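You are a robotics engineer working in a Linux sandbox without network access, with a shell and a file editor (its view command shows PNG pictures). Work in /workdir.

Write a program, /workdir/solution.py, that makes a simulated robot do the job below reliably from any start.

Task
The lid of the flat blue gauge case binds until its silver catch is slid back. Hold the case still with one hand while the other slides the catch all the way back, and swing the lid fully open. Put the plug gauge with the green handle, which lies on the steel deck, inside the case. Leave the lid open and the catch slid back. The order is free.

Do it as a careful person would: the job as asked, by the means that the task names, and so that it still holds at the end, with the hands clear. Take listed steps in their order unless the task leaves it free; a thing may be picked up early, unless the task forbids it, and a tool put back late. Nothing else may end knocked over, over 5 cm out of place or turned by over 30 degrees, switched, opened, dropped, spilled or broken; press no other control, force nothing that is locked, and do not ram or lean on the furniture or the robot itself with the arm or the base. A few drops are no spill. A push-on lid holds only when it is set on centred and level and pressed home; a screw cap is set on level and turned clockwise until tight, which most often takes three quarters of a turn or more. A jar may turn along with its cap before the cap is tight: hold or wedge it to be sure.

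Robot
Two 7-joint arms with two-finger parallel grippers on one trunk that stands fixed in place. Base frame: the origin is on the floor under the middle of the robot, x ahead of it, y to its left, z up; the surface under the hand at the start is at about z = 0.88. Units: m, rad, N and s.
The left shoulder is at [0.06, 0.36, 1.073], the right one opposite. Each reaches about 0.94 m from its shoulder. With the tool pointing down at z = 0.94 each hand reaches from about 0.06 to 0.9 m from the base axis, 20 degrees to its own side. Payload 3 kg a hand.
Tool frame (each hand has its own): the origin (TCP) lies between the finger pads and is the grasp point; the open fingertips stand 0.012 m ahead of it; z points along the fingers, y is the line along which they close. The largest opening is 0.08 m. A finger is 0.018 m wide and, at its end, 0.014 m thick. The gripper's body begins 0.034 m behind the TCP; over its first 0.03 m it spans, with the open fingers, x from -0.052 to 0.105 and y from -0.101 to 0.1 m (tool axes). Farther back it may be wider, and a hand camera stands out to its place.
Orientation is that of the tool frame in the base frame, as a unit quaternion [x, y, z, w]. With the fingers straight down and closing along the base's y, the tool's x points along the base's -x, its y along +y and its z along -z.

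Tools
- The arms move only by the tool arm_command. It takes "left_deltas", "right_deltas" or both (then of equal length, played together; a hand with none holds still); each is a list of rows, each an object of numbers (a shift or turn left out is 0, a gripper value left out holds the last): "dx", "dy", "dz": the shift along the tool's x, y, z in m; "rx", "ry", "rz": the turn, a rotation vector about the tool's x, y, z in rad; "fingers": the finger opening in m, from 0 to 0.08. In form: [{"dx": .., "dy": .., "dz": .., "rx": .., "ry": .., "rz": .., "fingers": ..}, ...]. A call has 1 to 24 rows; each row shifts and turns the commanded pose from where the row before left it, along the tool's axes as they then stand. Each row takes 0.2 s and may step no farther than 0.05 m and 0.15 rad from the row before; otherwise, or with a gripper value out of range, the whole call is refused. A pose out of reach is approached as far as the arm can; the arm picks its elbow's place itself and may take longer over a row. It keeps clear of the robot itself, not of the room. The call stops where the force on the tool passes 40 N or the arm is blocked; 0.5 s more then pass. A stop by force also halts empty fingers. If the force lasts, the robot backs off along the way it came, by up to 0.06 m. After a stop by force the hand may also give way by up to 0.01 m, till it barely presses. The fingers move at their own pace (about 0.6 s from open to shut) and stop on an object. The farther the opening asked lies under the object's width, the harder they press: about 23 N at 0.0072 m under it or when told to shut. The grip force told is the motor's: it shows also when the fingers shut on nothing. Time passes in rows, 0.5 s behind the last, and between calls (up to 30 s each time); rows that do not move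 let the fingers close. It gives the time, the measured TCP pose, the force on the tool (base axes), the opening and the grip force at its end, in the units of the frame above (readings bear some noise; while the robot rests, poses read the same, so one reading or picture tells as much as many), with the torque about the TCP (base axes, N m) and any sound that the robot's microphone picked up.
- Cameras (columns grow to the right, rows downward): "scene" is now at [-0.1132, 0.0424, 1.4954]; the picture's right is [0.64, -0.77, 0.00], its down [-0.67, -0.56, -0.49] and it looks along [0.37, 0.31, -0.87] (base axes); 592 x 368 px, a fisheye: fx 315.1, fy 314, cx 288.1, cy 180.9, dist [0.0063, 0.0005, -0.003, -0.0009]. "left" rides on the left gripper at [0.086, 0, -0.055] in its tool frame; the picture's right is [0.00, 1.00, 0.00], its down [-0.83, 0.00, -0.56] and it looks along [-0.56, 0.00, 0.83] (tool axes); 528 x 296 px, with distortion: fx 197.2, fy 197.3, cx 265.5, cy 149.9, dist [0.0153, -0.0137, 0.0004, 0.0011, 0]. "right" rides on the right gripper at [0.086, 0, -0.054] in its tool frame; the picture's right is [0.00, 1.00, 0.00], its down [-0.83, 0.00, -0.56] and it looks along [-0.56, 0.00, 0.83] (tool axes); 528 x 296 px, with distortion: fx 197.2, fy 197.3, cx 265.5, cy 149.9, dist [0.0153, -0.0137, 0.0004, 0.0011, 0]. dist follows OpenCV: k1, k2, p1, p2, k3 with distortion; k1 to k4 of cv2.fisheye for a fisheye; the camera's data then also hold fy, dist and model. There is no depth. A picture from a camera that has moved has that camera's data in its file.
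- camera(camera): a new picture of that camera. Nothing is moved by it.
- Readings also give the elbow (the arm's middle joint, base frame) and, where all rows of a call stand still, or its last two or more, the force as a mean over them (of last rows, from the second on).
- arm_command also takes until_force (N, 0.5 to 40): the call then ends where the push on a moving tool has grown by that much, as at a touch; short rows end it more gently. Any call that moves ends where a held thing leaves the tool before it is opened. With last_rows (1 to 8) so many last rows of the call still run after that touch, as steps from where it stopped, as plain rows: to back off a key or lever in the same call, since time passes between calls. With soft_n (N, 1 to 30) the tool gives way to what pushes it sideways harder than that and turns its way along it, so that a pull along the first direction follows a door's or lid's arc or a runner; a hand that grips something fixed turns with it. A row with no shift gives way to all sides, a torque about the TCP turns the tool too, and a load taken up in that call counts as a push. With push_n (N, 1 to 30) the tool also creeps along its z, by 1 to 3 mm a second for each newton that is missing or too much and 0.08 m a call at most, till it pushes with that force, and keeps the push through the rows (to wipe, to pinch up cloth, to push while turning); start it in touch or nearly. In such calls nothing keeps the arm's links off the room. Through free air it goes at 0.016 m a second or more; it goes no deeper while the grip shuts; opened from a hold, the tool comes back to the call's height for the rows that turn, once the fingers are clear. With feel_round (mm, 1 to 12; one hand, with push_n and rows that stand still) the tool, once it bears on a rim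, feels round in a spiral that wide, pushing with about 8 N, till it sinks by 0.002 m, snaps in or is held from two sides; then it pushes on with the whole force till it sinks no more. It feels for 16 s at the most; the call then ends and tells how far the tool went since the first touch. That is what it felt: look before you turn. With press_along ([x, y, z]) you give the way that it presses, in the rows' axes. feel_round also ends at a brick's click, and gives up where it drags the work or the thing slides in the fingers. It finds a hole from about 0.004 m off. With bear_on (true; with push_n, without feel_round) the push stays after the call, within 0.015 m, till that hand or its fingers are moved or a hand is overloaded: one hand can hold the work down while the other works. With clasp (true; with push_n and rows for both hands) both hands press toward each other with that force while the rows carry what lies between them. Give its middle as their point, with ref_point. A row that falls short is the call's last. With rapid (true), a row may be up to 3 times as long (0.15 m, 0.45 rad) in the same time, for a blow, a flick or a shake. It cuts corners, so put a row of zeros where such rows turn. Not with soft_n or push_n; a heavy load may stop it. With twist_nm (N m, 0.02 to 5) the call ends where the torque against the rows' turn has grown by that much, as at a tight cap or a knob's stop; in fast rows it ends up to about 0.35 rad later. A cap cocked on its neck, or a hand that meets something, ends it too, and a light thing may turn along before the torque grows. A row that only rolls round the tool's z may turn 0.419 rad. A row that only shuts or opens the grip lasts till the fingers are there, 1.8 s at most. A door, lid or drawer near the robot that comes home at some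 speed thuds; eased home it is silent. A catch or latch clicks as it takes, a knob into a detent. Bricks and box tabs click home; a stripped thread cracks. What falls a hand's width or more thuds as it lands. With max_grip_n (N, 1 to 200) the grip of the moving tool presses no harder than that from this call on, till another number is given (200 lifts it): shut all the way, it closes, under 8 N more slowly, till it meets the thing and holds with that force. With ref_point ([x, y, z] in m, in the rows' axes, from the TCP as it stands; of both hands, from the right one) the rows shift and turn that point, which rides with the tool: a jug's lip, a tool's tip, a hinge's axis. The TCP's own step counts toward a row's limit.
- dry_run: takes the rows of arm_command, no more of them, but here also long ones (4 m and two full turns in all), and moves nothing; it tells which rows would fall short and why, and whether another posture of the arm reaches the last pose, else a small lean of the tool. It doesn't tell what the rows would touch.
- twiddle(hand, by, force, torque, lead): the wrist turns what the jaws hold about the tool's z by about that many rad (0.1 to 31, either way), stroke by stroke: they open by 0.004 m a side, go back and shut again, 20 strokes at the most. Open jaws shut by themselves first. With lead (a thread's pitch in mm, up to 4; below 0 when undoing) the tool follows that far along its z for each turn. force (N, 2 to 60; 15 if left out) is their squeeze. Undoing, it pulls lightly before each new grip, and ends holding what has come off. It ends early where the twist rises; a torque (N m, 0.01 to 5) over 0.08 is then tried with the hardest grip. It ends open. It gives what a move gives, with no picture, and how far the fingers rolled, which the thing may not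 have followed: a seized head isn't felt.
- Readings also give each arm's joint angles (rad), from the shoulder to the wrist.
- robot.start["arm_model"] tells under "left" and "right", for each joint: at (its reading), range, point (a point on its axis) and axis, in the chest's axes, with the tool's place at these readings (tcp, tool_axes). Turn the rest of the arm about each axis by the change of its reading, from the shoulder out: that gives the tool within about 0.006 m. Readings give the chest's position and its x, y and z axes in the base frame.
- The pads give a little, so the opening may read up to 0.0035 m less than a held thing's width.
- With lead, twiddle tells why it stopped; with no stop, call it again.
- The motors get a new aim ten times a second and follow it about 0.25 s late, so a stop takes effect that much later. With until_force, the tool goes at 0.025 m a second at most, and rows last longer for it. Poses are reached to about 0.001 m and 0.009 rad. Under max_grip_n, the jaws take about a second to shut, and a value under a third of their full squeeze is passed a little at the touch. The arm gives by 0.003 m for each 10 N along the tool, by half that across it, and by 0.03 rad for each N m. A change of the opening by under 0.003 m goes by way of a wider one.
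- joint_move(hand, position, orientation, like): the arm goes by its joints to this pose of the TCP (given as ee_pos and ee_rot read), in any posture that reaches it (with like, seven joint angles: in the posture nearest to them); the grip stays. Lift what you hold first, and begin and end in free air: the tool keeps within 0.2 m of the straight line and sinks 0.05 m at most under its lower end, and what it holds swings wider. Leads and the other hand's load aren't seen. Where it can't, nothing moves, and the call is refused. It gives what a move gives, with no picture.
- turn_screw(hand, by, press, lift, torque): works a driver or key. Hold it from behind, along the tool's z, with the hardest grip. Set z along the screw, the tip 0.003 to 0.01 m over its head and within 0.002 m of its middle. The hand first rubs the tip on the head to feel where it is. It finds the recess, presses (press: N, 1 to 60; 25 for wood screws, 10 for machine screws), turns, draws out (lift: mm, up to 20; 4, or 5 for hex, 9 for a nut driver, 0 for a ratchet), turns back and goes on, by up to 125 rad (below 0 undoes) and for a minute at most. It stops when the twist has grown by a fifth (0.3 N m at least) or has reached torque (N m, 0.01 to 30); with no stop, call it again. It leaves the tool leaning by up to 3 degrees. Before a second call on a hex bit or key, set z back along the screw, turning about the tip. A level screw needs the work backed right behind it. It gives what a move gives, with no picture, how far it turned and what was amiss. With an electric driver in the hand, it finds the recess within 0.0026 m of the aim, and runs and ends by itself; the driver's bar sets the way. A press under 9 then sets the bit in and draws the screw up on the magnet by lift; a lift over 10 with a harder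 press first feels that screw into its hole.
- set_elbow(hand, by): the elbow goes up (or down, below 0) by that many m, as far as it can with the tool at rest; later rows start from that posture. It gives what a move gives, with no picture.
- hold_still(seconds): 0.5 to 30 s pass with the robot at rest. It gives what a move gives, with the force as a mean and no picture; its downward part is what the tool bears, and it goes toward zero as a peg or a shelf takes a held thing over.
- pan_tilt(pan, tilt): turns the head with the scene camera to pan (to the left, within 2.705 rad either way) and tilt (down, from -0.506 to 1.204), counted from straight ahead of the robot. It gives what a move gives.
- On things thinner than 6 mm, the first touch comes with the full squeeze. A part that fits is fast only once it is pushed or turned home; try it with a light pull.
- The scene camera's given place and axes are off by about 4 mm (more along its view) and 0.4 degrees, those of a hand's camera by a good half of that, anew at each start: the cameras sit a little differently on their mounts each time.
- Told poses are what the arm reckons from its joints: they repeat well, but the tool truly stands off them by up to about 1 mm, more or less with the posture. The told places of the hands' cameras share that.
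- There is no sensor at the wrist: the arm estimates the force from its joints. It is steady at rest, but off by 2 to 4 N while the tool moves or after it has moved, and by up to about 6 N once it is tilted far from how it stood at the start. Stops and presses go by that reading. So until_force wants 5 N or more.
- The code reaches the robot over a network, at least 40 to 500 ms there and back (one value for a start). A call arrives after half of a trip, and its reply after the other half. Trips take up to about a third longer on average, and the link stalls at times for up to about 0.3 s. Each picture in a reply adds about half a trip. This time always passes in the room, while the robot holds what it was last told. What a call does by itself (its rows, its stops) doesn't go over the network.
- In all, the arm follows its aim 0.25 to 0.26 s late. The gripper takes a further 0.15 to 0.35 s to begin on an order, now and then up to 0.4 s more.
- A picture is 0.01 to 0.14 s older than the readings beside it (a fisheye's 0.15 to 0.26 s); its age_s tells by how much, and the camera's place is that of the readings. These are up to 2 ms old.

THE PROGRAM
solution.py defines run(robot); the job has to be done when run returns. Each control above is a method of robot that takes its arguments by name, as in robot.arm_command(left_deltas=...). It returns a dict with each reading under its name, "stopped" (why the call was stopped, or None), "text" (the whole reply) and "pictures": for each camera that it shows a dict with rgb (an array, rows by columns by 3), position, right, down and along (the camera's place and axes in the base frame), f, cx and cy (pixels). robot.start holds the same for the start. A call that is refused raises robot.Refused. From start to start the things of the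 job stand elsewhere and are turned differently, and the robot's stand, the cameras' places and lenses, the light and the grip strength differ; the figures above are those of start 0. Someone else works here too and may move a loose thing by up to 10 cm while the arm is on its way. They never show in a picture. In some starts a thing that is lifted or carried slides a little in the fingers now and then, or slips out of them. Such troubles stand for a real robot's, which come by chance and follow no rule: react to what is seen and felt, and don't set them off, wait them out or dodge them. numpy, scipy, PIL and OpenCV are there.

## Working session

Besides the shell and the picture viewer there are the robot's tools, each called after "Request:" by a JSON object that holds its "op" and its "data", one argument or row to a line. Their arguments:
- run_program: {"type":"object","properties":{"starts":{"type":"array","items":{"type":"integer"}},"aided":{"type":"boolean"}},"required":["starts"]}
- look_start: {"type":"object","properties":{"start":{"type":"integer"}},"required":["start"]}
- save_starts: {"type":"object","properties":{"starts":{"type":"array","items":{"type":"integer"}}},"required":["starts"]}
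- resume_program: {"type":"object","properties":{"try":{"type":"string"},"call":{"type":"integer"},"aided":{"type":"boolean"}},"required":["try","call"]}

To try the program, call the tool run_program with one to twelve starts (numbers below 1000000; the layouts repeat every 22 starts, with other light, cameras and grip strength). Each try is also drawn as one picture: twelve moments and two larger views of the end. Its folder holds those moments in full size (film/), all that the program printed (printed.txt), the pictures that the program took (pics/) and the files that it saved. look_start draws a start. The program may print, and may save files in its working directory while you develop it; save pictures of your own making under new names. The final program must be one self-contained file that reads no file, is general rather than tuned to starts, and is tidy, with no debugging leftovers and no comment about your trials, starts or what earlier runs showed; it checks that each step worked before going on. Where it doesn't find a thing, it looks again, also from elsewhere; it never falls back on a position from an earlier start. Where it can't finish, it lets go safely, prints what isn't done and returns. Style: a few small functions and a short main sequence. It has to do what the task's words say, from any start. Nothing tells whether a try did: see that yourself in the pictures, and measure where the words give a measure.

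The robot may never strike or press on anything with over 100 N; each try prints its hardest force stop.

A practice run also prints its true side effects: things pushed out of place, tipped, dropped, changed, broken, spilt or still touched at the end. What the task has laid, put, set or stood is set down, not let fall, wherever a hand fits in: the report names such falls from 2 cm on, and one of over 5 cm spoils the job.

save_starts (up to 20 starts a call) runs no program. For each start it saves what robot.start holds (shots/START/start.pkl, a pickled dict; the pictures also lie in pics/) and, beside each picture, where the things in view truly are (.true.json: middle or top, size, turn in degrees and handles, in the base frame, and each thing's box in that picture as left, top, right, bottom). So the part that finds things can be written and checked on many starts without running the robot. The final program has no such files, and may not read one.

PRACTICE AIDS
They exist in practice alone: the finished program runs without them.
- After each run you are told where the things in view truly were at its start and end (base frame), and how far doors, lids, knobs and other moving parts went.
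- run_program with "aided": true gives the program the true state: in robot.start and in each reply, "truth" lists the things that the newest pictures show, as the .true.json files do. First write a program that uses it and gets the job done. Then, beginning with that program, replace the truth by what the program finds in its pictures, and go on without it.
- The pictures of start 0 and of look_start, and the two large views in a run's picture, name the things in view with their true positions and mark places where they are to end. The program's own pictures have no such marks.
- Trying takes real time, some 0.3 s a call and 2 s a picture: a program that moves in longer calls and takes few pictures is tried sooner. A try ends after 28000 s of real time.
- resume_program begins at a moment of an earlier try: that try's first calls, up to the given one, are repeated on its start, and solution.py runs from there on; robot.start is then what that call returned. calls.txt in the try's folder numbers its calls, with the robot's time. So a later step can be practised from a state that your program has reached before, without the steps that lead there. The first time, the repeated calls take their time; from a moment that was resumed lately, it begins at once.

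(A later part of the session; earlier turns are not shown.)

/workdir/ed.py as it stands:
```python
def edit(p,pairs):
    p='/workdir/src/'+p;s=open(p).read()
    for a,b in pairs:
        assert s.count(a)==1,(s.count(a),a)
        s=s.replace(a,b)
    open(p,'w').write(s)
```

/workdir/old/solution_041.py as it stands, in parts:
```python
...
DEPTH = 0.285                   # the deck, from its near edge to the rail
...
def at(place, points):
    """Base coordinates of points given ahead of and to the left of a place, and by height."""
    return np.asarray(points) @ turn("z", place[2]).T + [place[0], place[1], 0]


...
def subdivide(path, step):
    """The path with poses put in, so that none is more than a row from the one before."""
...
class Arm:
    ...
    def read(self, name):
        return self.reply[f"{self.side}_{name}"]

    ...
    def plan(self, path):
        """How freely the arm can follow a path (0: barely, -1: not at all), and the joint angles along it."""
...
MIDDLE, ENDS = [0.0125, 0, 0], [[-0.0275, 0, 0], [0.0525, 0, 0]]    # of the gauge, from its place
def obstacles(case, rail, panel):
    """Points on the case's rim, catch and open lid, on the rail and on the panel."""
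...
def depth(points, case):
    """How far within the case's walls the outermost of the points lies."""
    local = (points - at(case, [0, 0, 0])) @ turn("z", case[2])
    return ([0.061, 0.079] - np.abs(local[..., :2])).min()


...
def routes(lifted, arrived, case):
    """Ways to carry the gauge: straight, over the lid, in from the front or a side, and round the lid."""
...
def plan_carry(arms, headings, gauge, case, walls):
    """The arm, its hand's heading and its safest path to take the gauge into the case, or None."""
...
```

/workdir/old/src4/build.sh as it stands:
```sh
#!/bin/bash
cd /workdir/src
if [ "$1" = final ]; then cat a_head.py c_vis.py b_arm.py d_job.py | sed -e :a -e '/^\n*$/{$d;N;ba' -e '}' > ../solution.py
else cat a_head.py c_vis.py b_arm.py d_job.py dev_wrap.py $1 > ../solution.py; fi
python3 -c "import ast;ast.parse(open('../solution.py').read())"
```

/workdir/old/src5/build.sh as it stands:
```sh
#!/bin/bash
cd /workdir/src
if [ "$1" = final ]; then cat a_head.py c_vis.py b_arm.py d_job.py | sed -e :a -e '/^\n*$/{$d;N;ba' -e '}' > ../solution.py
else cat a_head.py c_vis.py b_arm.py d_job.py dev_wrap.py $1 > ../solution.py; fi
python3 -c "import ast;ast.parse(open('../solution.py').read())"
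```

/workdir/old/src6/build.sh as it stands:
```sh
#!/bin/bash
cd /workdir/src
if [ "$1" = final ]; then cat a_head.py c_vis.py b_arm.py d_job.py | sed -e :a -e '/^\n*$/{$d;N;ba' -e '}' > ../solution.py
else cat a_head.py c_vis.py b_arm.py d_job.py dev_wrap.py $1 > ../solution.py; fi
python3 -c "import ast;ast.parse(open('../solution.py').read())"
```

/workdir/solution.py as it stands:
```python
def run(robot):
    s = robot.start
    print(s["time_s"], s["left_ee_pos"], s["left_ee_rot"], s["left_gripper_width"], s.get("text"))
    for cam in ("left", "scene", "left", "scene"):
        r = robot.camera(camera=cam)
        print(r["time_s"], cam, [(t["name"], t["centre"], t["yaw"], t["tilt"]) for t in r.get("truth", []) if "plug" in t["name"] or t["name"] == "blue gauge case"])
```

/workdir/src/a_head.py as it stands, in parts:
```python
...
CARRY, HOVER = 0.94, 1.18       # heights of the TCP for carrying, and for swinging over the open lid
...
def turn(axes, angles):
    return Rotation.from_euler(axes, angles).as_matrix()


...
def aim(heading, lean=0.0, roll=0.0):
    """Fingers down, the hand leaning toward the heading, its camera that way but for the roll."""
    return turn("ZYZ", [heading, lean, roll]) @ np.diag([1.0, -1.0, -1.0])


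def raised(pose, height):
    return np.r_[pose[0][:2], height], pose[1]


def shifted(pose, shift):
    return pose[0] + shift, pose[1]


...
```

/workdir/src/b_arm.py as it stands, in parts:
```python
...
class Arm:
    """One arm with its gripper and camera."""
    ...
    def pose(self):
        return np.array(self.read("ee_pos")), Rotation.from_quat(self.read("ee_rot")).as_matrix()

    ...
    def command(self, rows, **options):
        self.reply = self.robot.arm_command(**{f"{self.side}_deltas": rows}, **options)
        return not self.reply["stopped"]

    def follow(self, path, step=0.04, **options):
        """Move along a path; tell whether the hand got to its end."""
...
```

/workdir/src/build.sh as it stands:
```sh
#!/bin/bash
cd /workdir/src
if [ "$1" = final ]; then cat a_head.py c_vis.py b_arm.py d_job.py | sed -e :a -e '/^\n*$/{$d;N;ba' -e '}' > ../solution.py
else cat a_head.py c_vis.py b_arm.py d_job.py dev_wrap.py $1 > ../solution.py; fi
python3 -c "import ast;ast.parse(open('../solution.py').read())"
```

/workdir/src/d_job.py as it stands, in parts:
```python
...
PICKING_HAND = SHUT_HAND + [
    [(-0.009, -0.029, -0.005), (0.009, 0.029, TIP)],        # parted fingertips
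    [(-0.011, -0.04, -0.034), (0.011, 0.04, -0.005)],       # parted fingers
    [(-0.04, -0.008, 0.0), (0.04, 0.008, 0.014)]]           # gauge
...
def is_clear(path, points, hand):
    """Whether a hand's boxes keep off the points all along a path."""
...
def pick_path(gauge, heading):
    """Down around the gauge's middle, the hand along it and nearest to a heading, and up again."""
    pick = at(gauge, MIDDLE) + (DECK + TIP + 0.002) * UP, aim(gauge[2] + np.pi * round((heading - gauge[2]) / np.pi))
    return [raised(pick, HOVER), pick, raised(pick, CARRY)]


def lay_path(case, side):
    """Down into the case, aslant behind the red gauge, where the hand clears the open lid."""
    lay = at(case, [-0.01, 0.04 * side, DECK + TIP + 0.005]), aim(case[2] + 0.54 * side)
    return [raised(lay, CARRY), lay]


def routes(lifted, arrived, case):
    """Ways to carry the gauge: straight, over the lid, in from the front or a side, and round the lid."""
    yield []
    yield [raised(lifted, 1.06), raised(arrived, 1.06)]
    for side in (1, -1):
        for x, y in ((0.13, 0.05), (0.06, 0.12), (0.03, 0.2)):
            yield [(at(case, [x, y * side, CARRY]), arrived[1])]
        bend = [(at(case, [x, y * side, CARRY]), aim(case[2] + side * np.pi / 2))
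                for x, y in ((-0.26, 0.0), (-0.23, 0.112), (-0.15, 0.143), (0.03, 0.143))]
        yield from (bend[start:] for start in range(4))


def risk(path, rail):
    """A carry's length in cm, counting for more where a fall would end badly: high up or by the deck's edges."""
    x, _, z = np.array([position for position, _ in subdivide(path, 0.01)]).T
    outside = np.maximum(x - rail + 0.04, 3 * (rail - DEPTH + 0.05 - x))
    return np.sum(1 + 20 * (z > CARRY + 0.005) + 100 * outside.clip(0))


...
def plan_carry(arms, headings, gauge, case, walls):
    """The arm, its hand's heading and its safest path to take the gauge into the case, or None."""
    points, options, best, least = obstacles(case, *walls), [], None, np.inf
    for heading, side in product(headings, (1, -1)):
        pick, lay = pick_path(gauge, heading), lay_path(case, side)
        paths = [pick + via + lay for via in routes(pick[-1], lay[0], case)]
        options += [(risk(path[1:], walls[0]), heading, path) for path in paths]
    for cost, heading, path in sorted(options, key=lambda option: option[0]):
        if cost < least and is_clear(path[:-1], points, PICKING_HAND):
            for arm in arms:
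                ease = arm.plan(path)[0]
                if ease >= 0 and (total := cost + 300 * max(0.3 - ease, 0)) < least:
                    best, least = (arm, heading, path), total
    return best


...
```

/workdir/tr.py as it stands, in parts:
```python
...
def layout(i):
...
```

```bash
cd /workdir; cp old/solution_041.py solution.py; grep -l "left the tool" runs/*/log.txt | wc -l; python3 - <<'E'
import glob,re,ast
for f in sorted(glob.glob('runs/*/log.txt')):
    L=open(f).read().split('\n')
    for i,l in enumerate(L):
        if 'STOP' in l and 'left the tool' in l:
            pos=re.search(r'(\[[^\]]*\]) F',l).group(1)
            before=[re.search(r'green (\[[^\]]*\]) (\S+)',x) for x in L[:i] if ' green [' in x]
            after=[re.search(r'green (\[[^\]]*\]) (\S+)',x) for x in L[i:] if ' green [' in x]
            est=[x for x in L[i:] if 'find_gauge [' in x]
            row=re.search(r'row (\d+)',l).group(1)
            print(f.split('/')[1],'row',row,'hand',pos,'from',before[-1].groups() if before else None,'to',after[0].groups() if after else est[:1], 'HEARD' if 'heard' in l else '')
E
```

```text
16
018_start9 row 14 hand [0.4285, -0.1704, 1.0688] from ('[0.424, 0.15, 0.925]', '166.0') to ('[0.386, -0.165, 0.006]', '-97.0') HEARD
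019_start8 row 10 hand [0.4793, 0.19, 0.9397] from ('[0.563, 0.091, 0.886]', '234.0') to ('[0.56, 0.138, 0.886]', '269.0') 
020_start18 row 8 hand [0.4747, 0.0126, 0.9404] from ('[0.49, 0.044, 0.887]', '144.0') to ('[0.439, -0.017, 0.886]', '-22.0') 
020_start18 row 10 hand [0.4105, -0.1201, 0.9408] from ('[0.388, 0.006, 0.886]', '-22.0') to ('[0.394, -0.082, 0.902]', '75.0') 
020_start21 row 16 hand [0.4866, -0.1733, 0.9397] from ('[0.478, 0.025, 0.887]', '-80.0') to ('[0.459, -0.078, 0.886]', '44.0') 
021_start17 row 8 hand [0.5285, 0.1554, 0.9401] from ('[0.49, 0.192, 0.887]', '134.0') to ('[0.488, 0.194, 0.886]', '124.0') 
022_start0 row 15 hand [0.5144, 0.3438, 1.0606] from ('[0.534, 0.398, 0.887]', '125.0') to ('[-0.131, 0.646, 0.006]', '144.0') HEARD
022_start9 row 1 hand [0.4296, -0.2203, 0.9398] from ('[0.431, -0.223, 0.89]', '-35.0') to ('[0.428, -0.217, 0.89]', '-33.0') 
023_start8 row 7 hand [0.5336, 0.1273, 0.9392] from ('[0.563, 0.092, 0.886]', '235.0') to ('[0.584, 0.078, 0.886]', '166.0') 
023_start8 row 9 hand [0.5092, 0.1308, 0.94] from ('[0.547, 0.055, 0.886]', '141.0') to ('[0.554, 0.091, 0.886]', '210.0') 
023_start8 row 1 hand [0.477, 0.1902, 0.929] from ('[0.554, 0.091, 0.886]', '210.0') to ('[0.45, 0.193, 0.89]', '206.0') 
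024_start0 row 14 hand [0.591, 0.3137, 0.9398] from ('[0.534, 0.398, 0.887]', '125.0') to ('[0.506, 0.357, 0.886]', '208.0') 
024_start0 row 11 hand [0.4004, 0.3136, 0.9403] from ('[0.44, 0.33, 0.886]', '181.0') to ('[0.44, 0.326, 0.886]', '102.0') 
024_start17 row 9 hand [0.4187, 0.0498, 0.9402] from ('[0.462, 0.118, 0.886]', '137.0') to ('[0.436, 0.093, 0.886]', '245.0') 
024_start17 row 12 hand [0.4617, -0.0662, 0.9396] from ('[0.436, 0.093, 0.886]', '245.0') to ('[0.42, -0.026, 0.886]', '6.0') 
024_start2 row 17 hand [0.4883, 0.0273, 0.9405] from ('[0.609, 0.236, 0.887]', '101.0') to ('[0.521, 0.102, 0.886]', '217.0') 
024_start7 row 12 hand [0.6225, 0.0537, 0.9391] from ('[0.633, 0.187, 0.887]', '241.0') to ('[0.653, 0.103, 0.886]', '231.0') 
025_start23 row 13 hand [0.5261, 0.32, 0.9401] from ('[0.534, 0.473, 0.886]', '-81.0') to ('[0.428, 0.401, 0.886]', '187.0') 
025_start44 row 8 hand [0.5586, 0.3611, 0.9403] from ('[0.534, 0.398, 0.887]', '125.0') to ('[0.565, 0.425, 0.886]', '147.0') 
025_start44 row 9 hand [0.5817, 0.387, 0.9399] from ('[0.565, 0.425, 0.886]', '147.0') to ('[0.604, 0.403, 0.886]', '231.0') 
026_start48 row 7 hand [0.615, 0.2849, 0.9408] from ('[0.62, 0.336, 0.887]', '88.0') to ('[0.597, 0.335, 0.886]', '266.0') 
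026_start51 row 13 hand [0.6144, 0.1053, 0.9387] from ('[0.615, 0.268, 0.886]', '243.0') to ('[0.639, 0.158, 0.886]', '164.0') 
```

```bash
cd /workdir; cat > mk_slip.sh <<'E'
#!/bin/bash
# usage: mk_slip.sh force step
cd /workdir/src; cat a_head.py c_vis.py b_arm.py d_job.py > ../solution.py
cat >> ../solution.py <<F

def run(robot):
    arm = Arm.__new__(Arm); arm.robot, arm.side, arm.reply = robot, "left", robot.start
    start = arm.pose
    arm.command([{"fingers": 0}, {}], max_grip_n=$1)
    print("grip", arm.read("gripper_width"), arm.read("grasp_force"), arm.reply["time_s"])
    end = np.array([0.442, -0.062, CARRY]), aim(np.radians(28))
    arm.follow([raised(start, CARRY), end], $2)
    print(arm.reply["time_s"], arm.pose[0], arm.reply["stopped"], [l for l in arm.reply["text"].split("\n") if "heard" in l], arm.read("gripper_width"), arm.read("grasp_force"))
    r = robot.camera(camera="scene")
    print([(t["name"], t["centre"], t["yaw"], t["tilt"]) for t in r.get("truth", []) if "green" in t["name"]])
F
E
chmod +x mk_slip.sh; ./mk_slip.sh 8 0.02
```

```text
(no output)
```

Request:
{"op": "resume_program", "data": {
  "try": "runs/041_start5623",
  "call": 56,
  "aided": true
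}}

```text
start 5623: the program ran to its end; ended at 109 s after 3 calls; force stops 0; side effects: green plug gauge was let fall 4 cm into its place; picture: runs/043_start5623/film.png
truly, at the start (base frame, m): blue gauge case middle [0.461, -0.099, 0.894], turned -2.0 degrees; gauge case catch middle [0.531, -0.101, 0.905], slid to 0.0 (shut 0.0, open 0.022); gauge case lid middle [0.462, -0.098, 0.913], turned to -0.0 degrees (shut 0.0, open 105.0); green plug gauge middle [0.528, 0.17, 0.887], turned 168.0 degrees
truly, at the end (base frame, m): blue gauge case middle [0.45, -0.102, 0.894], turned -3.0 degrees; gauge case catch middle [0.519, -0.128, 0.905], slid to 0.022 (shut 0.0, open 0.022); gauge case lid middle [0.364, -0.097, 0.971], turned to 105.0 degrees (shut 0.0, open 105.0); green plug gauge middle [0.444, 0.074, 0.886], turned 146.0 degrees; red plug gauge middle [0.478, -0.104, 0.89], turned -3.0 degrees; empty graphite tray middle [0.818, -0.22, 0.883], turned -180.0 degrees
truly, parts that move: gauge case catch slides from 0 (shut) to 22 (open) mm: 0 at the start, 0 to 22 on the way, 22 at the end; gauge case lid turns from 0 (shut) to 105 (open) degrees: -0 at the start, -0 to 105 on the way, 105 at the end; belt emergency stop slides from 0 (shut) to 8 (open) mm: 0 at the start, 0 to 0 on the way, 0 at the end; belt speed dial turns from -90 (shut) to 90 (open) degrees: 0 at the start, 0 to 0 on the way, 0 at the end; right lane switch turns from -45 (shut) to 45 (open) degrees: 0 at the start, 0 to 0 on the way, 0 at the end
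grip 0.0126 10.0 105.0
108.8 [ 0.4514 -0.0327  0.94  ] stopped in row 16 (left hand): the held thing left the tool; the commanded pose is now the measured one [] 0.0 6.9
[('green plug gauge', [0.444, 0.074, 0.886], 146.0, 30)]
```

```bash
cd /workdir; ./mk_slip.sh 200 0.02
```

```text
(no output)
```

Request:
{"op": "resume_program", "data": {
  "try": "runs/041_start5623",
  "call": 56,
  "aided": true
}}

```text
start 5623: the program ran to its end; ended at 108 s after 3 calls; force stops 0; side effects: plug gauge green is still touched; picture: runs/044_start5623/film.png
truly, at the start (base frame, m): blue gauge case middle [0.461, -0.099, 0.894], turned -2.0 degrees; gauge case catch middle [0.531, -0.101, 0.905], slid to 0.0 (shut 0.0, open 0.022); gauge case lid middle [0.462, -0.098, 0.913], turned to -0.0 degrees (shut 0.0, open 105.0); green plug gauge middle [0.528, 0.17, 0.887], turned 168.0 degrees
truly, at the end (base frame, m): blue gauge case middle [0.45, -0.102, 0.894], turned -3.0 degrees; gauge case catch middle [0.519, -0.128, 0.905], slid to 0.022 (shut 0.0, open 0.022); gauge case lid middle [0.364, -0.097, 0.971], turned to 105.0 degrees (shut 0.0, open 105.0); green plug gauge middle [0.442, -0.061, 0.934], turned 118.0 degrees; red plug gauge middle [0.478, -0.104, 0.89], turned -3.0 degrees; empty graphite tray middle [0.818, -0.22, 0.883], turned -180.0 degrees
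truly, parts that move: gauge case catch slides from 0 (shut) to 22 (open) mm: 0 at the start, 0 to 22 on the way, 22 at the end; gauge case lid turns from 0 (shut) to 105 (open) degrees: -0 at the start, -0 to 105 on the way, 105 at the end
grip 0.0122 34.1 104.0
107.8 [ 0.4414 -0.0612  0.9402] None [] 0.0122 33.9
[('green plug gauge', [0.441, -0.061, 0.934], 118.0, 2)]
```

```bash
cd /workdir; ./mk_slip.sh 4 0.02
```

```text
(no output)
```

Request:
{"op": "resume_program", "data": {
  "try": "runs/041_start5623",
  "call": 56,
  "aided": true
}}

```text
start 5623: the program ran to its end; ended at 109 s after 3 calls; force stops 0; side effects: none; picture: runs/045_start5623/film.png
truly, at the start (base frame, m): blue gauge case middle [0.461, -0.099, 0.894], turned -2.0 degrees; gauge case catch middle [0.531, -0.101, 0.905], slid to 0.0 (shut 0.0, open 0.022); gauge case lid middle [0.462, -0.098, 0.913], turned to -0.0 degrees (shut 0.0, open 105.0); green plug gauge middle [0.528, 0.17, 0.887], turned 168.0 degrees
truly, at the end (base frame, m): blue gauge case middle [0.45, -0.102, 0.894], turned -3.0 degrees; gauge case catch middle [0.519, -0.128, 0.905], slid to 0.022 (shut 0.0, open 0.022); gauge case lid middle [0.364, -0.097, 0.971], turned to 105.0 degrees (shut 0.0, open 105.0); green plug gauge middle [0.555, 0.082, 0.886], turned -92.0 degrees; red plug gauge middle [0.478, -0.104, 0.89], turned -3.0 degrees; empty graphite tray middle [0.818, -0.22, 0.883], turned -180.0 degrees
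truly, parts that move: gauge case catch slides from 0 (shut) to 22 (open) mm: 0 at the start, 0 to 22 on the way, 22 at the end; gauge case lid turns from 0 (shut) to 105 (open) degrees: -0 at the start, -0 to 105 on the way, 105 at the end
grip 0.0129 3.2 105.3
108.5 [0.475  0.0259 0.9413] stopped in row 13 (left hand): the held thing left the tool; the commanded pose is now the measured one [] 0.0001 0.0
[('green plug gauge', [0.555, 0.082, 0.886], -92.0, 90)]
```

```bash
cd /workdir; cp old/solution_041.py solution.py; cp -r src old/src7; cat tq5.py; echo ------; cat tq2.py | head -50; cat ed.py; nproc
```

```text
from tr import *
import importlib.util, collections, os
from multiprocessing import Pool
spec=importlib.util.spec_from_file_location('O','old/solution_031.py'); O=importlib.util.module_from_spec(spec); spec.loader.exec_module(O)
def desc(p,w):
    if p is None: return 'none'
    q=p[0].plan(p[2])
    return f"{p[0].side[0]} r{risk(p[2][1:],w[0]):.0f} e{q[0]:.2f} q4 {q[1][:,3].min():.2f} via{len(p[2])-5}{'HIGH' if max(x[2] for x,_ in p[2][1:])>1 else ''}"
def one(i):
    arms,c,g,w=layout(i)
    c[:2]=at(c,[-0.01,0,0])[:2]
    oa=[O.Arm(a.robot,a.side) for a in arms]
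    hs=g[2]+np.array([0,np.pi])
    look=max(a.plan([overhead(c,q*np.pi/2)])[0] for a in arms for q in range(4))
    return f"{i:2d} look {look:.2f} old: {desc(O.plan_carry(oa,hs,g,c,w),w):40s} new: {desc(plan_carry(arms,hs,g,c,w),w)}"
with Pool(2) as p:
    for l in p.imap(one,range(22)): print(l,flush=True)
------
import pickle, numpy as np, sys, importlib.util, json, collections
from itertools import *
from multiprocessing import Pool
import os
spec=importlib.util.spec_from_file_location('S',sys.argv[1]); S=importlib.util.module_from_spec(spec); spec.loader.exec_module(S)
spec=importlib.util.spec_from_file_location('O','old/solution_027.py'); O=importlib.util.module_from_spec(spec); spec.loader.exec_module(O)
class R: pass
def truth(s):
    for p in ('scene','left','right'):
        for t in json.load(open(f'shots/{s}/pics/000_{p}.true.json'))['things']:
            if t['name']=='blue gauge case': return np.array([*t['centre'][:2],np.radians(t['yaw']),0])
def best(opts): return max(opts,key=lambda o:o[0])[1]
def one(s):
    rng=np.random.default_rng(s)
    r=R(); r.start=pickle.load(open(f'shots/{s}/start.pkl','rb'))
    arms=[S.Arm(r,'left'),S.Arm(r,'right')]; oa={a.side:O.Arm(r,a.side) for a in arms}
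    case=truth(s)
    if case is None: case=truth(s+22)
    c=collections.Counter(); l=collections.Counter()
    for k in range(20):
        est=case+np.r_[rng.normal(0,0.008,2),rng.normal(0,0.02),0]
        m=S.rate_holds(arms,est); p=max(m,key=m.get)
        h,side,sl=best(p) if isinstance(p,list) else p
        c[(h.side,side,sl.side)]+=1
        arm,roll=max(product(arms,(np.pi/2,-np.pi/2)),key=lambda w:w[0].plan(S.lid_path(est,w[1]))[0])
        l[(arm.side,roll)]+=1
    def st(a,path):
        e,q=oa[a].plan(path)
        return f"{e:.2f}"+("" if q is None else f"[{q[:,3].min():.2f}]")
    return f"{s:2d} {case[0]:.3f} {case[1]:+.3f} {np.degrees(case[2]):5.0f} | "+"; ".join(f"{h[0]}{side:+d} x{n} h{st(h,S.hold_path(case,side))} s{st(sl,S.catch_path(case))}" for (h,side,sl),n in c.most_common())+" || lid "+"; ".join(f"{a[0]}{ro:+.0f} x{n} {st(a,S.lid_path(case,ro))}" for (a,ro),n in l.most_common())
with Pool(os.cpu_count()) as p:
    for line in p.imap(one,range(22)): print(line,flush=True)
def edit(p,pairs):
    p='/workdir/src/'+p;s=open(p).read()
    for a,b in pairs:
        assert s.count(a)==1,(s.count(a),a)
        s=s.replace(a,b)
    open(p,'w').write(s)
2
```

```bash
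cd /workdir; cat tr.py; cat > tq6.py <<'E'
from tr import *
import importlib.util, time
from multiprocessing import Pool
import matplotlib; matplotlib.use('Agg'); import matplotlib.pyplot as plt
spec=importlib.util.spec_from_file_location('O','old/solution_041.py'); O=importlib.util.module_from_spec(spec); spec.loader.exec_module(O)
def loss(p,c,w):
    if p is None: return np.nan
    P=np.array([x for x,_ in subdivide(p[2][1:-1],0.005)]); d=np.r_[0,np.linalg.norm(np.diff(P,axis=0),axis=1)]*100
    out=np.array([depth(x,c)<0.015 for x in P])
    return float((d*out*0.5*np.exp(-(P[:,0]-w[0]+DEPTH)/0.035)).sum()), float(d.sum())
def one(i):
    arms,c,g,w=layout(i)
    c[:2]=at(c,[-0.01,0,0])[:2]
    oa=[O.Arm(a.robot,a.side) for a in arms]
    hs=g[2]+np.array([0,np.pi])
    a=O.plan_carry(oa,hs,g,c,w); t=time.process_time(); b=plan_carry(arms,hs,g,c,w); t=time.process_time()-t
    f=lambda p: None if p is None else np.array([x for x,_ in p[2]])
    return i,c,g,w,f(a),f(b),loss(a,c,w),loss(b,c,w),t,None if b is None else b[0].plan(b[2])[0]
fig,ax=plt.subplots(6,4,figsize=(18,11))
with Pool(2) as p:
    for i,c,g,w,a,b,la,lb,t,e in p.imap(one,range(22)):
        print(i,np.round(la,2),np.round(lb,2),f'{t:.1f}s',e and round(e,2),flush=True)
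        A=ax.flat[i]; o=obstacles(c,*w); A.plot(-o[:,1],o[:,0],'k.',ms=1); A.axhline(w[0]-DEPTH,c='r')
        E=at(g,ENDS); A.plot(-E[:,1],E[:,0],'g',lw=3)
        for q,s in ((a,'b--'),(b,'m')):
            if q is not None: A.plot(-q[:,1],q[:,0],s)
        A.set_aspect('equal'); A.set_xlim(-0.62,0.5); A.set_ylim(w[0]-0.36,w[0]+0.03); A.set_title(str(i),fontsize=9); A.axis('off')
plt.tight_layout(); plt.savefig('pics/routes.png',dpi=85)
E
python3 -c "import matplotlib; print(matplotlib.__version__)"
```

```text
import pickle,json,sys,time
src=''.join(open('/workdir/src/'+f).read() for f in('a_head.py','c_vis.py','b_arm.py','d_job.py'));exec(src)
np.set_printoptions(precision=3,suppress=True,linewidth=170)
def layout(i):
    T={}
    for k in (i,i+22):
        for c in('scene','left','right'):
            try:
                for t in json.load(open(f'/workdir/shots/{k}/pics/000_{c}.true.json'))['things']: T.setdefault(t['name'],t)
            except FileNotFoundError: pass
    class R: start=pickle.load(open(f'/workdir/shots/{i}/start.pkl','rb'))
    c=T['blue gauge case'];g=T['green plug gauge'];e=T.get('belt emergency stop');t=T.get('empty graphite tray')
    if e or t: walls=np.array([e['centre'][0]+0.181 if e else t['centre'][0]-0.132,e['centre'][1]-0.065 if e else t['centre'][1]+0.795])
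    else: walls=np.array([find_rail(View(R.start['pictures']['scene'])),0.62])
    g=np.r_[g['centre'][:2],np.radians(g['yaw']+90)];g[:2]=at(g,[-0.0125,0,0])[:2]
    return [Arm(R,'left'),Arm(R,'right')],np.r_[c['centre'][:2],np.radians(c['yaw']),0],g,walls
if __name__=='__main__':
    for i in range(22):
        arms,c,g,w=layout(i);t=time.time()
        p=plan_carry(arms,g[2]+np.array([0,np.pi]),g,c,w)
        print(i,'case',c[:2],round(np.degrees(c[2])),'from rail',round(w[0]-c[0],3),'gauge',g[:2],round(np.degrees(g[2])),None if p is None else (p[0].side,round(risk(p[2][1:],w[0])),round(p[0].plan(p[2])[0],2),"rail",round(w[0],3),[x.round(2).tolist() for x,_ in p[2][3:-2]]),round(time.time()-t,1))Traceback (most recent call last):
  File "<string>", line 1, in <module>
    import matplotlib; print(matplotlib.__version__)
    ^^^^^^^^^^^^^^^^^
ModuleNotFoundError: No module named 'matplotlib'
```

```bash
cd /workdir; python3 - <<'E'
from ed import edit
edit('d_job.py',[
('''def risk(path, rail):
    """A carry's length in cm, counting for more where a fall would end badly: high up or by the deck's edges."""
    x, _, z = np.array([position for position, _ in subdivide(path, 0.01)]).T
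    outside = np.maximum(x - rail + 0.04, 3 * (rail - DEPTH + 0.05 - x))
    return np.sum(1 + 20 * (z > CARRY + 0.005) + 100 * outside.clip(0))
''','''def detour(leg, rail):
    """The poses of a leg, moved away from the deck's open edge."""
    return [shifted(pose, [max(rail - 0.13 - pose[0][0], 0), 0, 0]) for pose in leg]


def risk(path, rail):
    """A carry's length in cm, counting for more where a fall would end badly: high up, by the edge or by the belt."""
    x, _, z = np.array([position for position, _ in subdivide(path, 0.01)]).T
    by_edge = np.exp(np.minimum(rail - DEPTH - x, 0) / 0.035)
    return np.sum(1 + 25 * ((z > CARRY + 0.005) + by_edge) + 100 * (x - rail + 0.04).clip(0))
'''),
('''        paths = [pick + via + lay for via in routes(pick[-1], lay[0], case)]
''','''        paths = [pick + start + via + lay for via in routes(pick[-1], lay[0], case)
                 for start in ([], detour([pick[-1], (via + lay)[0]], walls[0]))]
''')])
s=open('tq6.py').read()
s=s.replace("import matplotlib; matplotlib.use('Agg'); import matplotlib.pyplot as plt\n","")
s=s[:s.index('fig,ax')]+'''
tiles=[]
with Pool(2) as p:
    for i,c,g,w,a,b,la,lb,t,e in p.imap(one,range(22)):
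        print(i,np.round(la,2),np.round(lb,2),f'{t:.1f}s',e and round(e,2),flush=True)
        im=np.full((170,420,3),255,np.uint8); px=lambda q: np.int32(np.c_[(0.62-q[:,1])*380,(w[0]+0.02-q[:,0])*380])
        for u in px(obstacles(c,*w)): cv2.circle(im,tuple(map(int,u)),0,(0,0,0))
        cv2.polylines(im,[px(np.array([[w[0]-DEPTH,-1],[w[0]-DEPTH,1]]))],0,(0,0,255)); cv2.polylines(im,[px(at(g,ENDS))],0,(0,180,0),3)
        for q,s,th in ((a,(255,160,0),3),(b,(200,0,200),1)):
            if q is not None: cv2.polylines(im,[px(q)],0,s,th,cv2.LINE_AA)
        cv2.putText(im,str(i),(3,165),0,0.5,(0,0,0)); tiles.append(im)
tiles+=[tiles[0]*0+255]*2
cv2.imwrite('pics/routes.png',np.vstack([np.hstack(tiles[i:i+4]) for i in range(0,24,4)]))
'''
open('tq6.py','w').write(s)
E
time python3 tq6.py
```

```text
0 [ 0.04 54.42] [ 0.04 54.42] 2.1s 0.12
1 nan nan 2.3s None
2 [ 2.23 49.03] [ 1.63 57.7 ] 0.4s 0.5
3 [ 0.42 28.91] [ 0.03 26.38] 0.2s 0.5
4 [ 0.06 45.34] [ 0.06 45.34] 0.2s 0.5
5 [ 0.19 79.94] [ 0.19 79.94] 1.4s 0.5
6 [ 0.2  33.36] [ 0.14 35.3 ] 0.2s 0.5
7 [ 0.03 29.14] [ 0.03 29.14] 0.1s 0.5
8 nan nan 1.6s None
9 [ 0.65 42.7 ] [ 0.5  47.85] 0.2s 0.32
10 [ 0.05 25.7 ] [ 0.05 25.7 ] 0.2s 0.5
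11 [ 1.65 33.38] [ 0.69 37.79] 0.2s 0.41
12 [ 2.35 42.72] [ 1.39 55.66] 0.4s 0.37
13 [ 1.   28.98] [ 0.29 41.62] 0.2s 0.31
14 [ 0.45 53.44] [ 0.08 59.43] 0.4s 0.37
15 [ 1.09 57.49] [ 0.48 68.44] 0.7s 0.29
16 [ 0.05 30.12] [ 0.05 30.12] 0.3s 0.5
17 [ 2.24 37.45] [ 1.69 47.28] 0.4s 0.5
18 [ 0.24 26.38] [ 0.03 29.44] 0.2s 0.5
19 [ 2.61 49.36] [ 0.91 68.09] 0.9s 0.25
20 [ 0.1  27.18] [ 0.1  27.18] 0.2s 0.5
21 [ 0.41 41.35] [ 0.34 41.48] 0.3s 0.42
real	0m12.421s
user	0m23.172s
sys	0m0.176s
```

View /workdir/pics/routes.png

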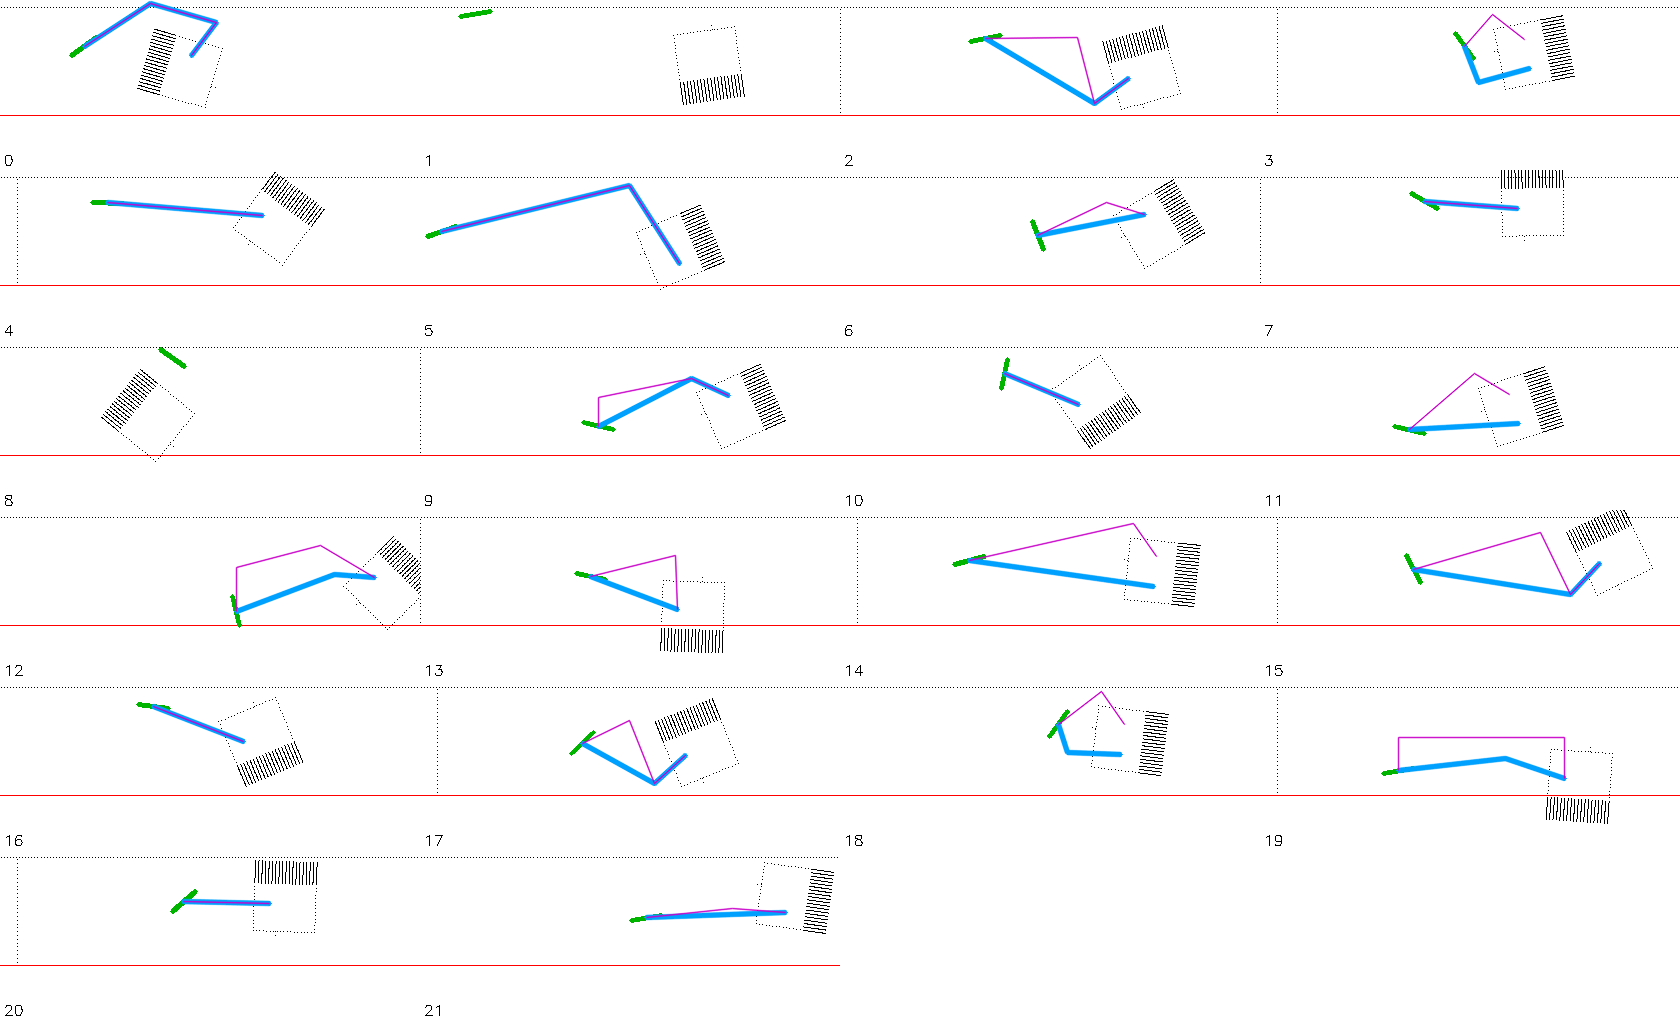

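```bash
cd /workdir; cat > tq7.py <<'E'
from tr import *
for i in (2,17):
    arms,c,g,w=layout(i); c[:2]=at(c,[-0.01,0,0])[:2]; points=obstacles(c,*w); out=[]
    for heading,side in product(g[2]+np.array([0,np.pi]),(1,-1)):
        pick,lay=pick_path(g,heading),lay_path(c,side)
        for via in routes(pick[-1],lay[0],c):
            for n,start in enumerate(([],detour([pick[-1],(via+lay)[0]],w[0]))):
                p=pick+start+via+lay; out.append((risk(p[1:],w[0]),round(np.degrees(heading)),side,n,[((x-at(c,[0,0,0]))@turn('z',c[2]))[:2].round(2).tolist() for x,_ in via],p))
    print(i,c,w)
    for o in sorted(out,key=lambda o:o[0])[:16]: print(round(o[0]),*o[1:-1],is_clear(o[-1][:-1],points,PICKING_HAND),is_clear(o[-1][-2:-1]*2,points,PICKING_HAND),[round(a.plan(o[-1])[0],2) for a in arms])
E
python3 tq7.py
```

```text
2 [ 0.505 -0.181 -2.88   0.   ] [0.691 0.62 ]
76 101 -1 1 [] False True [0.5, -1.0]
76 281 -1 1 [] False True [np.float64(0.09), -1.0]
77 101 1 1 [] False True [np.float64(0.43), -1.0]
77 281 1 1 [] False True [np.float64(0.09), -1.0]
78 101 1 0 [] False True [0.47, -1.0]
78 281 1 0 [] False True [np.float64(0.09), -1.0]
79 101 -1 0 [] False True [0.5, -1.0]
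79 281 -1 0 [] False True [np.float64(0.09), -1.0]
116 101 1 1 [[0.03, 0.14]] False True [-1.0, -1.0]
116 281 1 1 [[0.03, 0.14]] False True [-1.0, -1.0]
122 101 1 0 [[0.03, 0.14]] False True [-1.0, -1.0]
122 281 1 0 [[0.03, 0.14]] False True [-1.0, -1.0]
127 101 1 1 [[0.03, 0.2]] False True [-1.0, -1.0]
127 281 1 1 [[0.03, 0.2]] False True [-1.0, -1.0]
129 101 1 0 [[0.03, 0.2]] False True [-1.0, -1.0]
129 281 1 0 [[0.03, 0.2]] False True [-1.0, -1.0]
17 [ 0.464 -0.119 -2.758  0.   ] [0.636 0.575]
67 134 -1 1 [] False True [0.5, np.float64(0.37)]
67 314 -1 1 [] False True [-1.0, np.float64(0.38)]
67 134 1 1 [] False True [0.47, np.float64(0.37)]
67 314 1 1 [] False True [np.float64(-0.54), np.float64(0.38)]
68 134 1 0 [] False True [0.47, np.float64(0.37)]
68 314 1 0 [] False True [np.float64(-0.51), np.float64(0.38)]
69 134 -1 0 [] False True [0.5, np.float64(0.37)]
69 314 -1 0 [] False True [-1.0, np.float64(0.38)]
99 134 1 1 [[0.03, 0.14]] False True [np.float64(-0.61), np.float64(0.37)]
99 314 1 1 [[0.03, 0.14]] False True [np.float64(-0.47), np.float64(0.38)]
102 134 1 0 [[0.03, 0.14]] False True [np.float64(-0.63), np.float64(0.37)]
102 314 1 0 [[0.03, 0.14]] False True [np.float64(-0.47), np.float64(0.38)]
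108 134 1 1 [[0.06, 0.12]] False True [np.float64(0.38), np.float64(0.36)]
108 314 1 1 [[0.06, 0.12]] False True [np.float64(-0.52), np.float64(0.36)]
108 134 1 0 [[0.03, 0.2]] False True [-1.0, np.float64(0.37)]
108 314 1 0 [[0.03, 0.2]] False True [-1.0, np.float64(0.38)]
```

```bash
cd /workdir; python3 - <<'E'
from ed import edit
edit('d_job.py',[
('''        for x, y in ((0.13, 0.05), (0.06, 0.12), (0.03, 0.2)):
''','''        for x, y in ((0.13, 0.05), (0.09, 0.09), (0.06, 0.12), (0.02, 0.12), (0.0, 0.16), (0.03, 0.2)):
'''),
('''    by_edge = np.exp(np.minimum(rail - DEPTH - x, 0) / 0.035)
    return np.sum(1 + 25 * ((z > CARRY + 0.005) + by_edge) + 100 * (x - rail + 0.04).clip(0))
''','''    by_edge, by_belt = np.exp(np.minimum([(rail - DEPTH - x) / 0.035, (x - rail - 0.01) / 0.025], 0))
    return np.sum(1 + 25 * (by_edge + by_belt + (z > CARRY + 0.005)))
''')])
s=open('tq6.py').read()
s=s.replace("float(d.sum())\n","float((d*out*0.5*np.exp((P[:,0]-w[0]-0.01)/0.025)).sum()), float(d.sum()), gap(p[2][2:],c,w)*1000\n")
s=s.replace("def loss","""def gap(path,c,w):
    pts=obstacles(c,*w); pts=pts[pts[:,2]>0.93]; low,high=np.swapaxes(PICKING_HAND,0,1); m=9
    for p,r in subdivide(path,0.005):
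        l=((pts-p)@r)[:,None]; m=min(m,np.linalg.norm(l-np.clip(l,low,high),axis=2).min())
    return m
def loss""")
open('tq6.py','w').write(s)
E
time python3 tq6.py
```

```text
0 [ 0.04  6.57 54.42  8.11] [ 0.04  6.57 54.42  8.11] 1.2s 0.12
1 nan nan 3.0s None
2 [ 2.23  0.12 49.03  8.41] [ 1.3   0.12 46.7   8.41] 0.3s 0.5
3 [ 0.42  0.04 28.91  8.41] [ 0.03  0.32 22.74  8.41] 0.2s 0.5
4 [ 0.06  0.63 45.34  8.41] [ 0.17  0.33 47.48  8.41] 0.2s 0.5
5 [ 0.19  1.89 79.94  7.47] [ 0.31  0.22 74.72  8.07] 1.6s 0.5
6 [ 0.2   0.05 33.36  8.41] [ 0.2   0.05 33.36  8.41] 0.2s 0.5
7 [ 0.03  0.58 29.14  7.94] [ 0.07  0.33 31.12  8.41] 0.2s 0.5
8 nan nan 1.9s None
9 [ 0.65  0.12 42.7   8.41] [ 0.55  0.07 46.43  8.41] 0.4s 0.38
10 [ 0.05  0.22 25.7   8.41] [ 0.05  0.22 25.7   8.41] 0.2s 0.5
11 [ 1.65  0.   33.38  8.41] [ 0.72  0.04 34.49  8.41] 0.2s 0.41
12 [ 2.35  0.01 42.72  8.41] [ 1.46  0.08 53.36  8.41] 0.4s 0.37
13 [ 1.    0.01 28.98  8.41] [ 0.33  0.02 34.04  8.41] 0.2s 0.31
14 [ 0.45  0.07 53.44  8.41] [ 0.45  0.07 53.44  8.41] 0.4s 0.37
15 [ 1.09  0.03 57.49  8.41] [ 0.46  0.09 61.96  5.01] 0.6s 0.29
16 [ 0.05  0.52 30.12  8.41] [ 0.06  0.5  30.14  8.41] 0.2s 0.5
17 [ 2.24  0.01 37.45  8.41] [ 1.4   0.01 35.05  8.41] 0.5s 0.5
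18 [ 0.24  0.05 26.38  8.41] [ 0.24  0.05 26.38  8.41] 0.2s 0.5
19 [ 2.61  0.   49.36  8.41] [ 0.9   0.08 64.65  8.41] 1.1s 0.25
20 [ 0.1   0.07 27.18  8.41] [ 0.1   0.07 27.18  8.41] 0.2s 0.5
21 [ 0.41  0.03 41.35  8.41] [ 0.34  0.04 41.48  8.41] 0.3s 0.42
real	0m12.528s
user	0m23.542s
sys	0m0.132s
```

View /workdir/pics/routes.png

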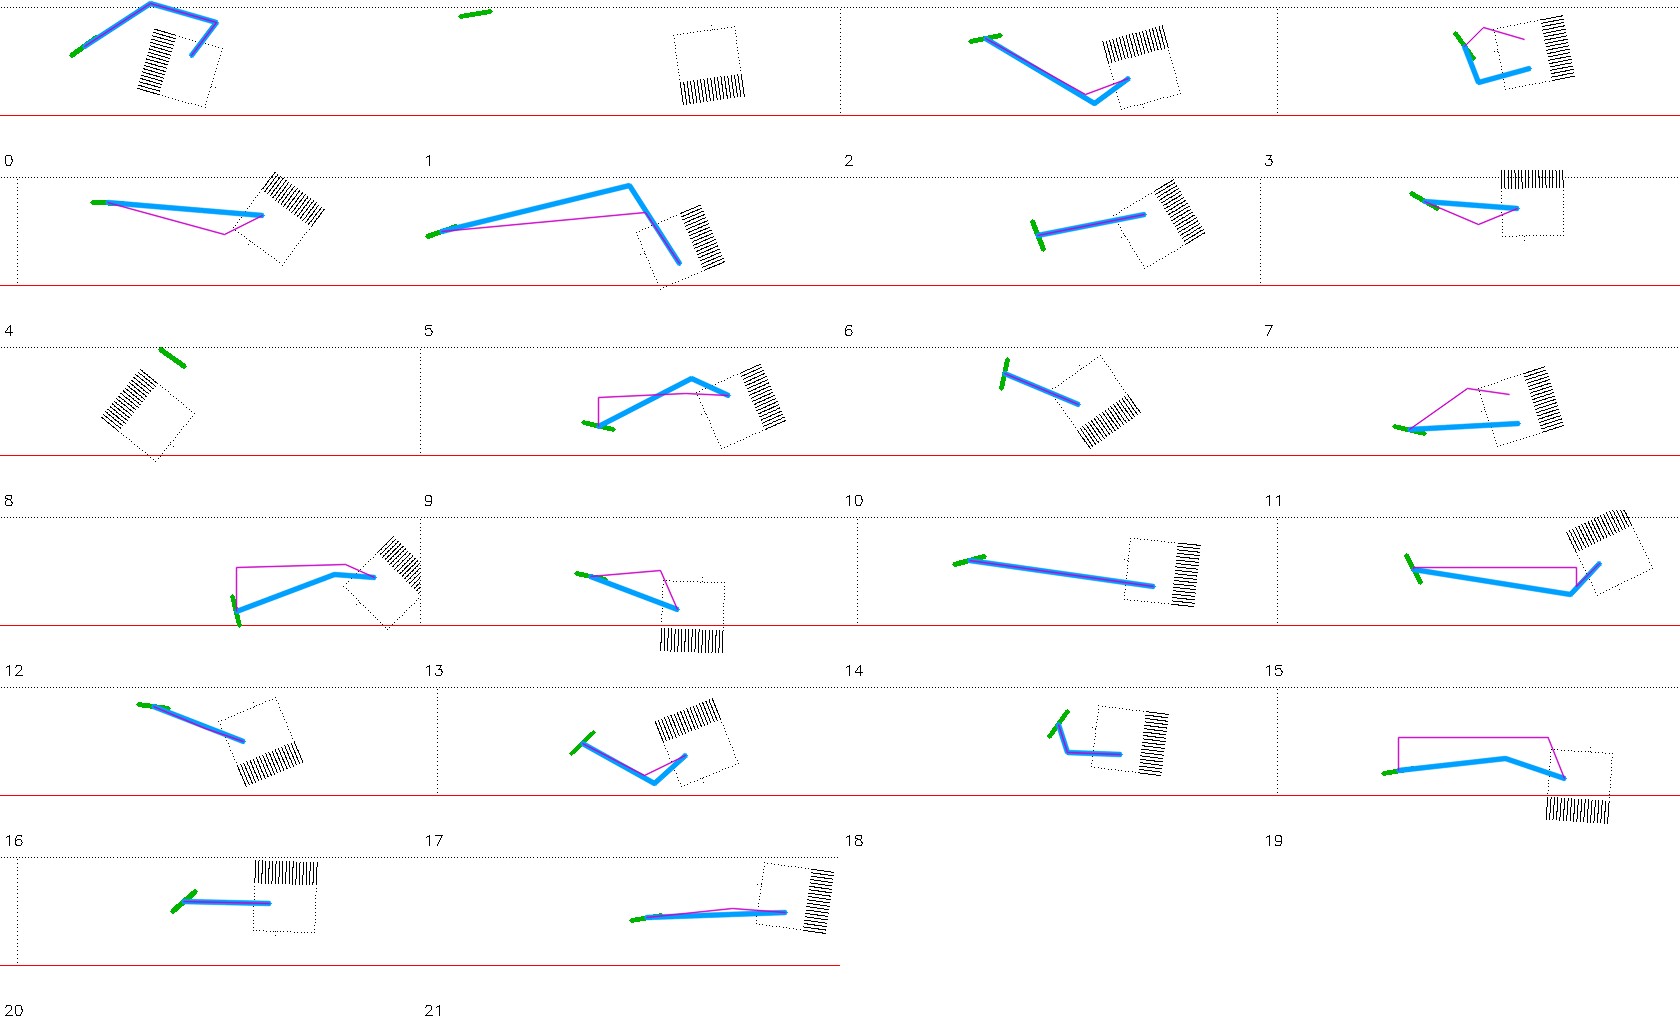

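```bash
cd /workdir; src/build.sh final; awk 'length>120' solution.py | wc -l; diff old/solution_041.py solution.py; cp solution.py old/solution_046.py; python3 -c "print([(s,s%22) for s in range(20020,20042)])"
```

```text
0
458c458
<         for x, y in ((0.13, 0.05), (0.06, 0.12), (0.03, 0.2)):
---
>         for x, y in ((0.13, 0.05), (0.09, 0.09), (0.06, 0.12), (0.02, 0.12), (0.0, 0.16), (0.03, 0.2)):
464a465,469
> def detour(leg, rail):
>     """The poses of a leg, moved away from the deck's open edge."""
>     return [shifted(pose, [max(rail - 0.13 - pose[0][0], 0), 0, 0]) for pose in leg]
> 
> 
466c471
<     """A carry's length in cm, counting for more where a fall would end badly: high up or by the deck's edges."""
---
>     """A carry's length in cm, counting for more where a fall would end badly: high up, by the edge or by the belt."""
468,469c473,474
<     outside = np.maximum(x - rail + 0.04, 3 * (rail - DEPTH + 0.05 - x))
<     return np.sum(1 + 20 * (z > CARRY + 0.005) + 100 * outside.clip(0))
---
>     by_edge, by_belt = np.exp(np.minimum([(rail - DEPTH - x) / 0.035, (x - rail - 0.01) / 0.025], 0))
>     return np.sum(1 + 25 * (by_edge + by_belt + (z > CARRY + 0.005)))
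492c497,498
<         paths = [pick + via + lay for via in routes(pick[-1], lay[0], case)]
---
>         paths = [pick + start + via + lay for via in routes(pick[-1], lay[0], case)
>                  for start in ([], detour([pick[-1], (via + lay)[0]], walls[0]))]
[(20020, 0), (20021, 1), (20022, 2), (20023, 3), (20024, 4), (20025, 5), (20026, 6), (20027, 7), (20028, 8), (20029, 9), (20030, 10), (20031, 11), (20032, 12), (20033, 13), (20034, 14), (20035, 15), (20036, 16), (20037, 17), (20038, 18), (20039, 19), (20040, 20), (20041, 21)]
```

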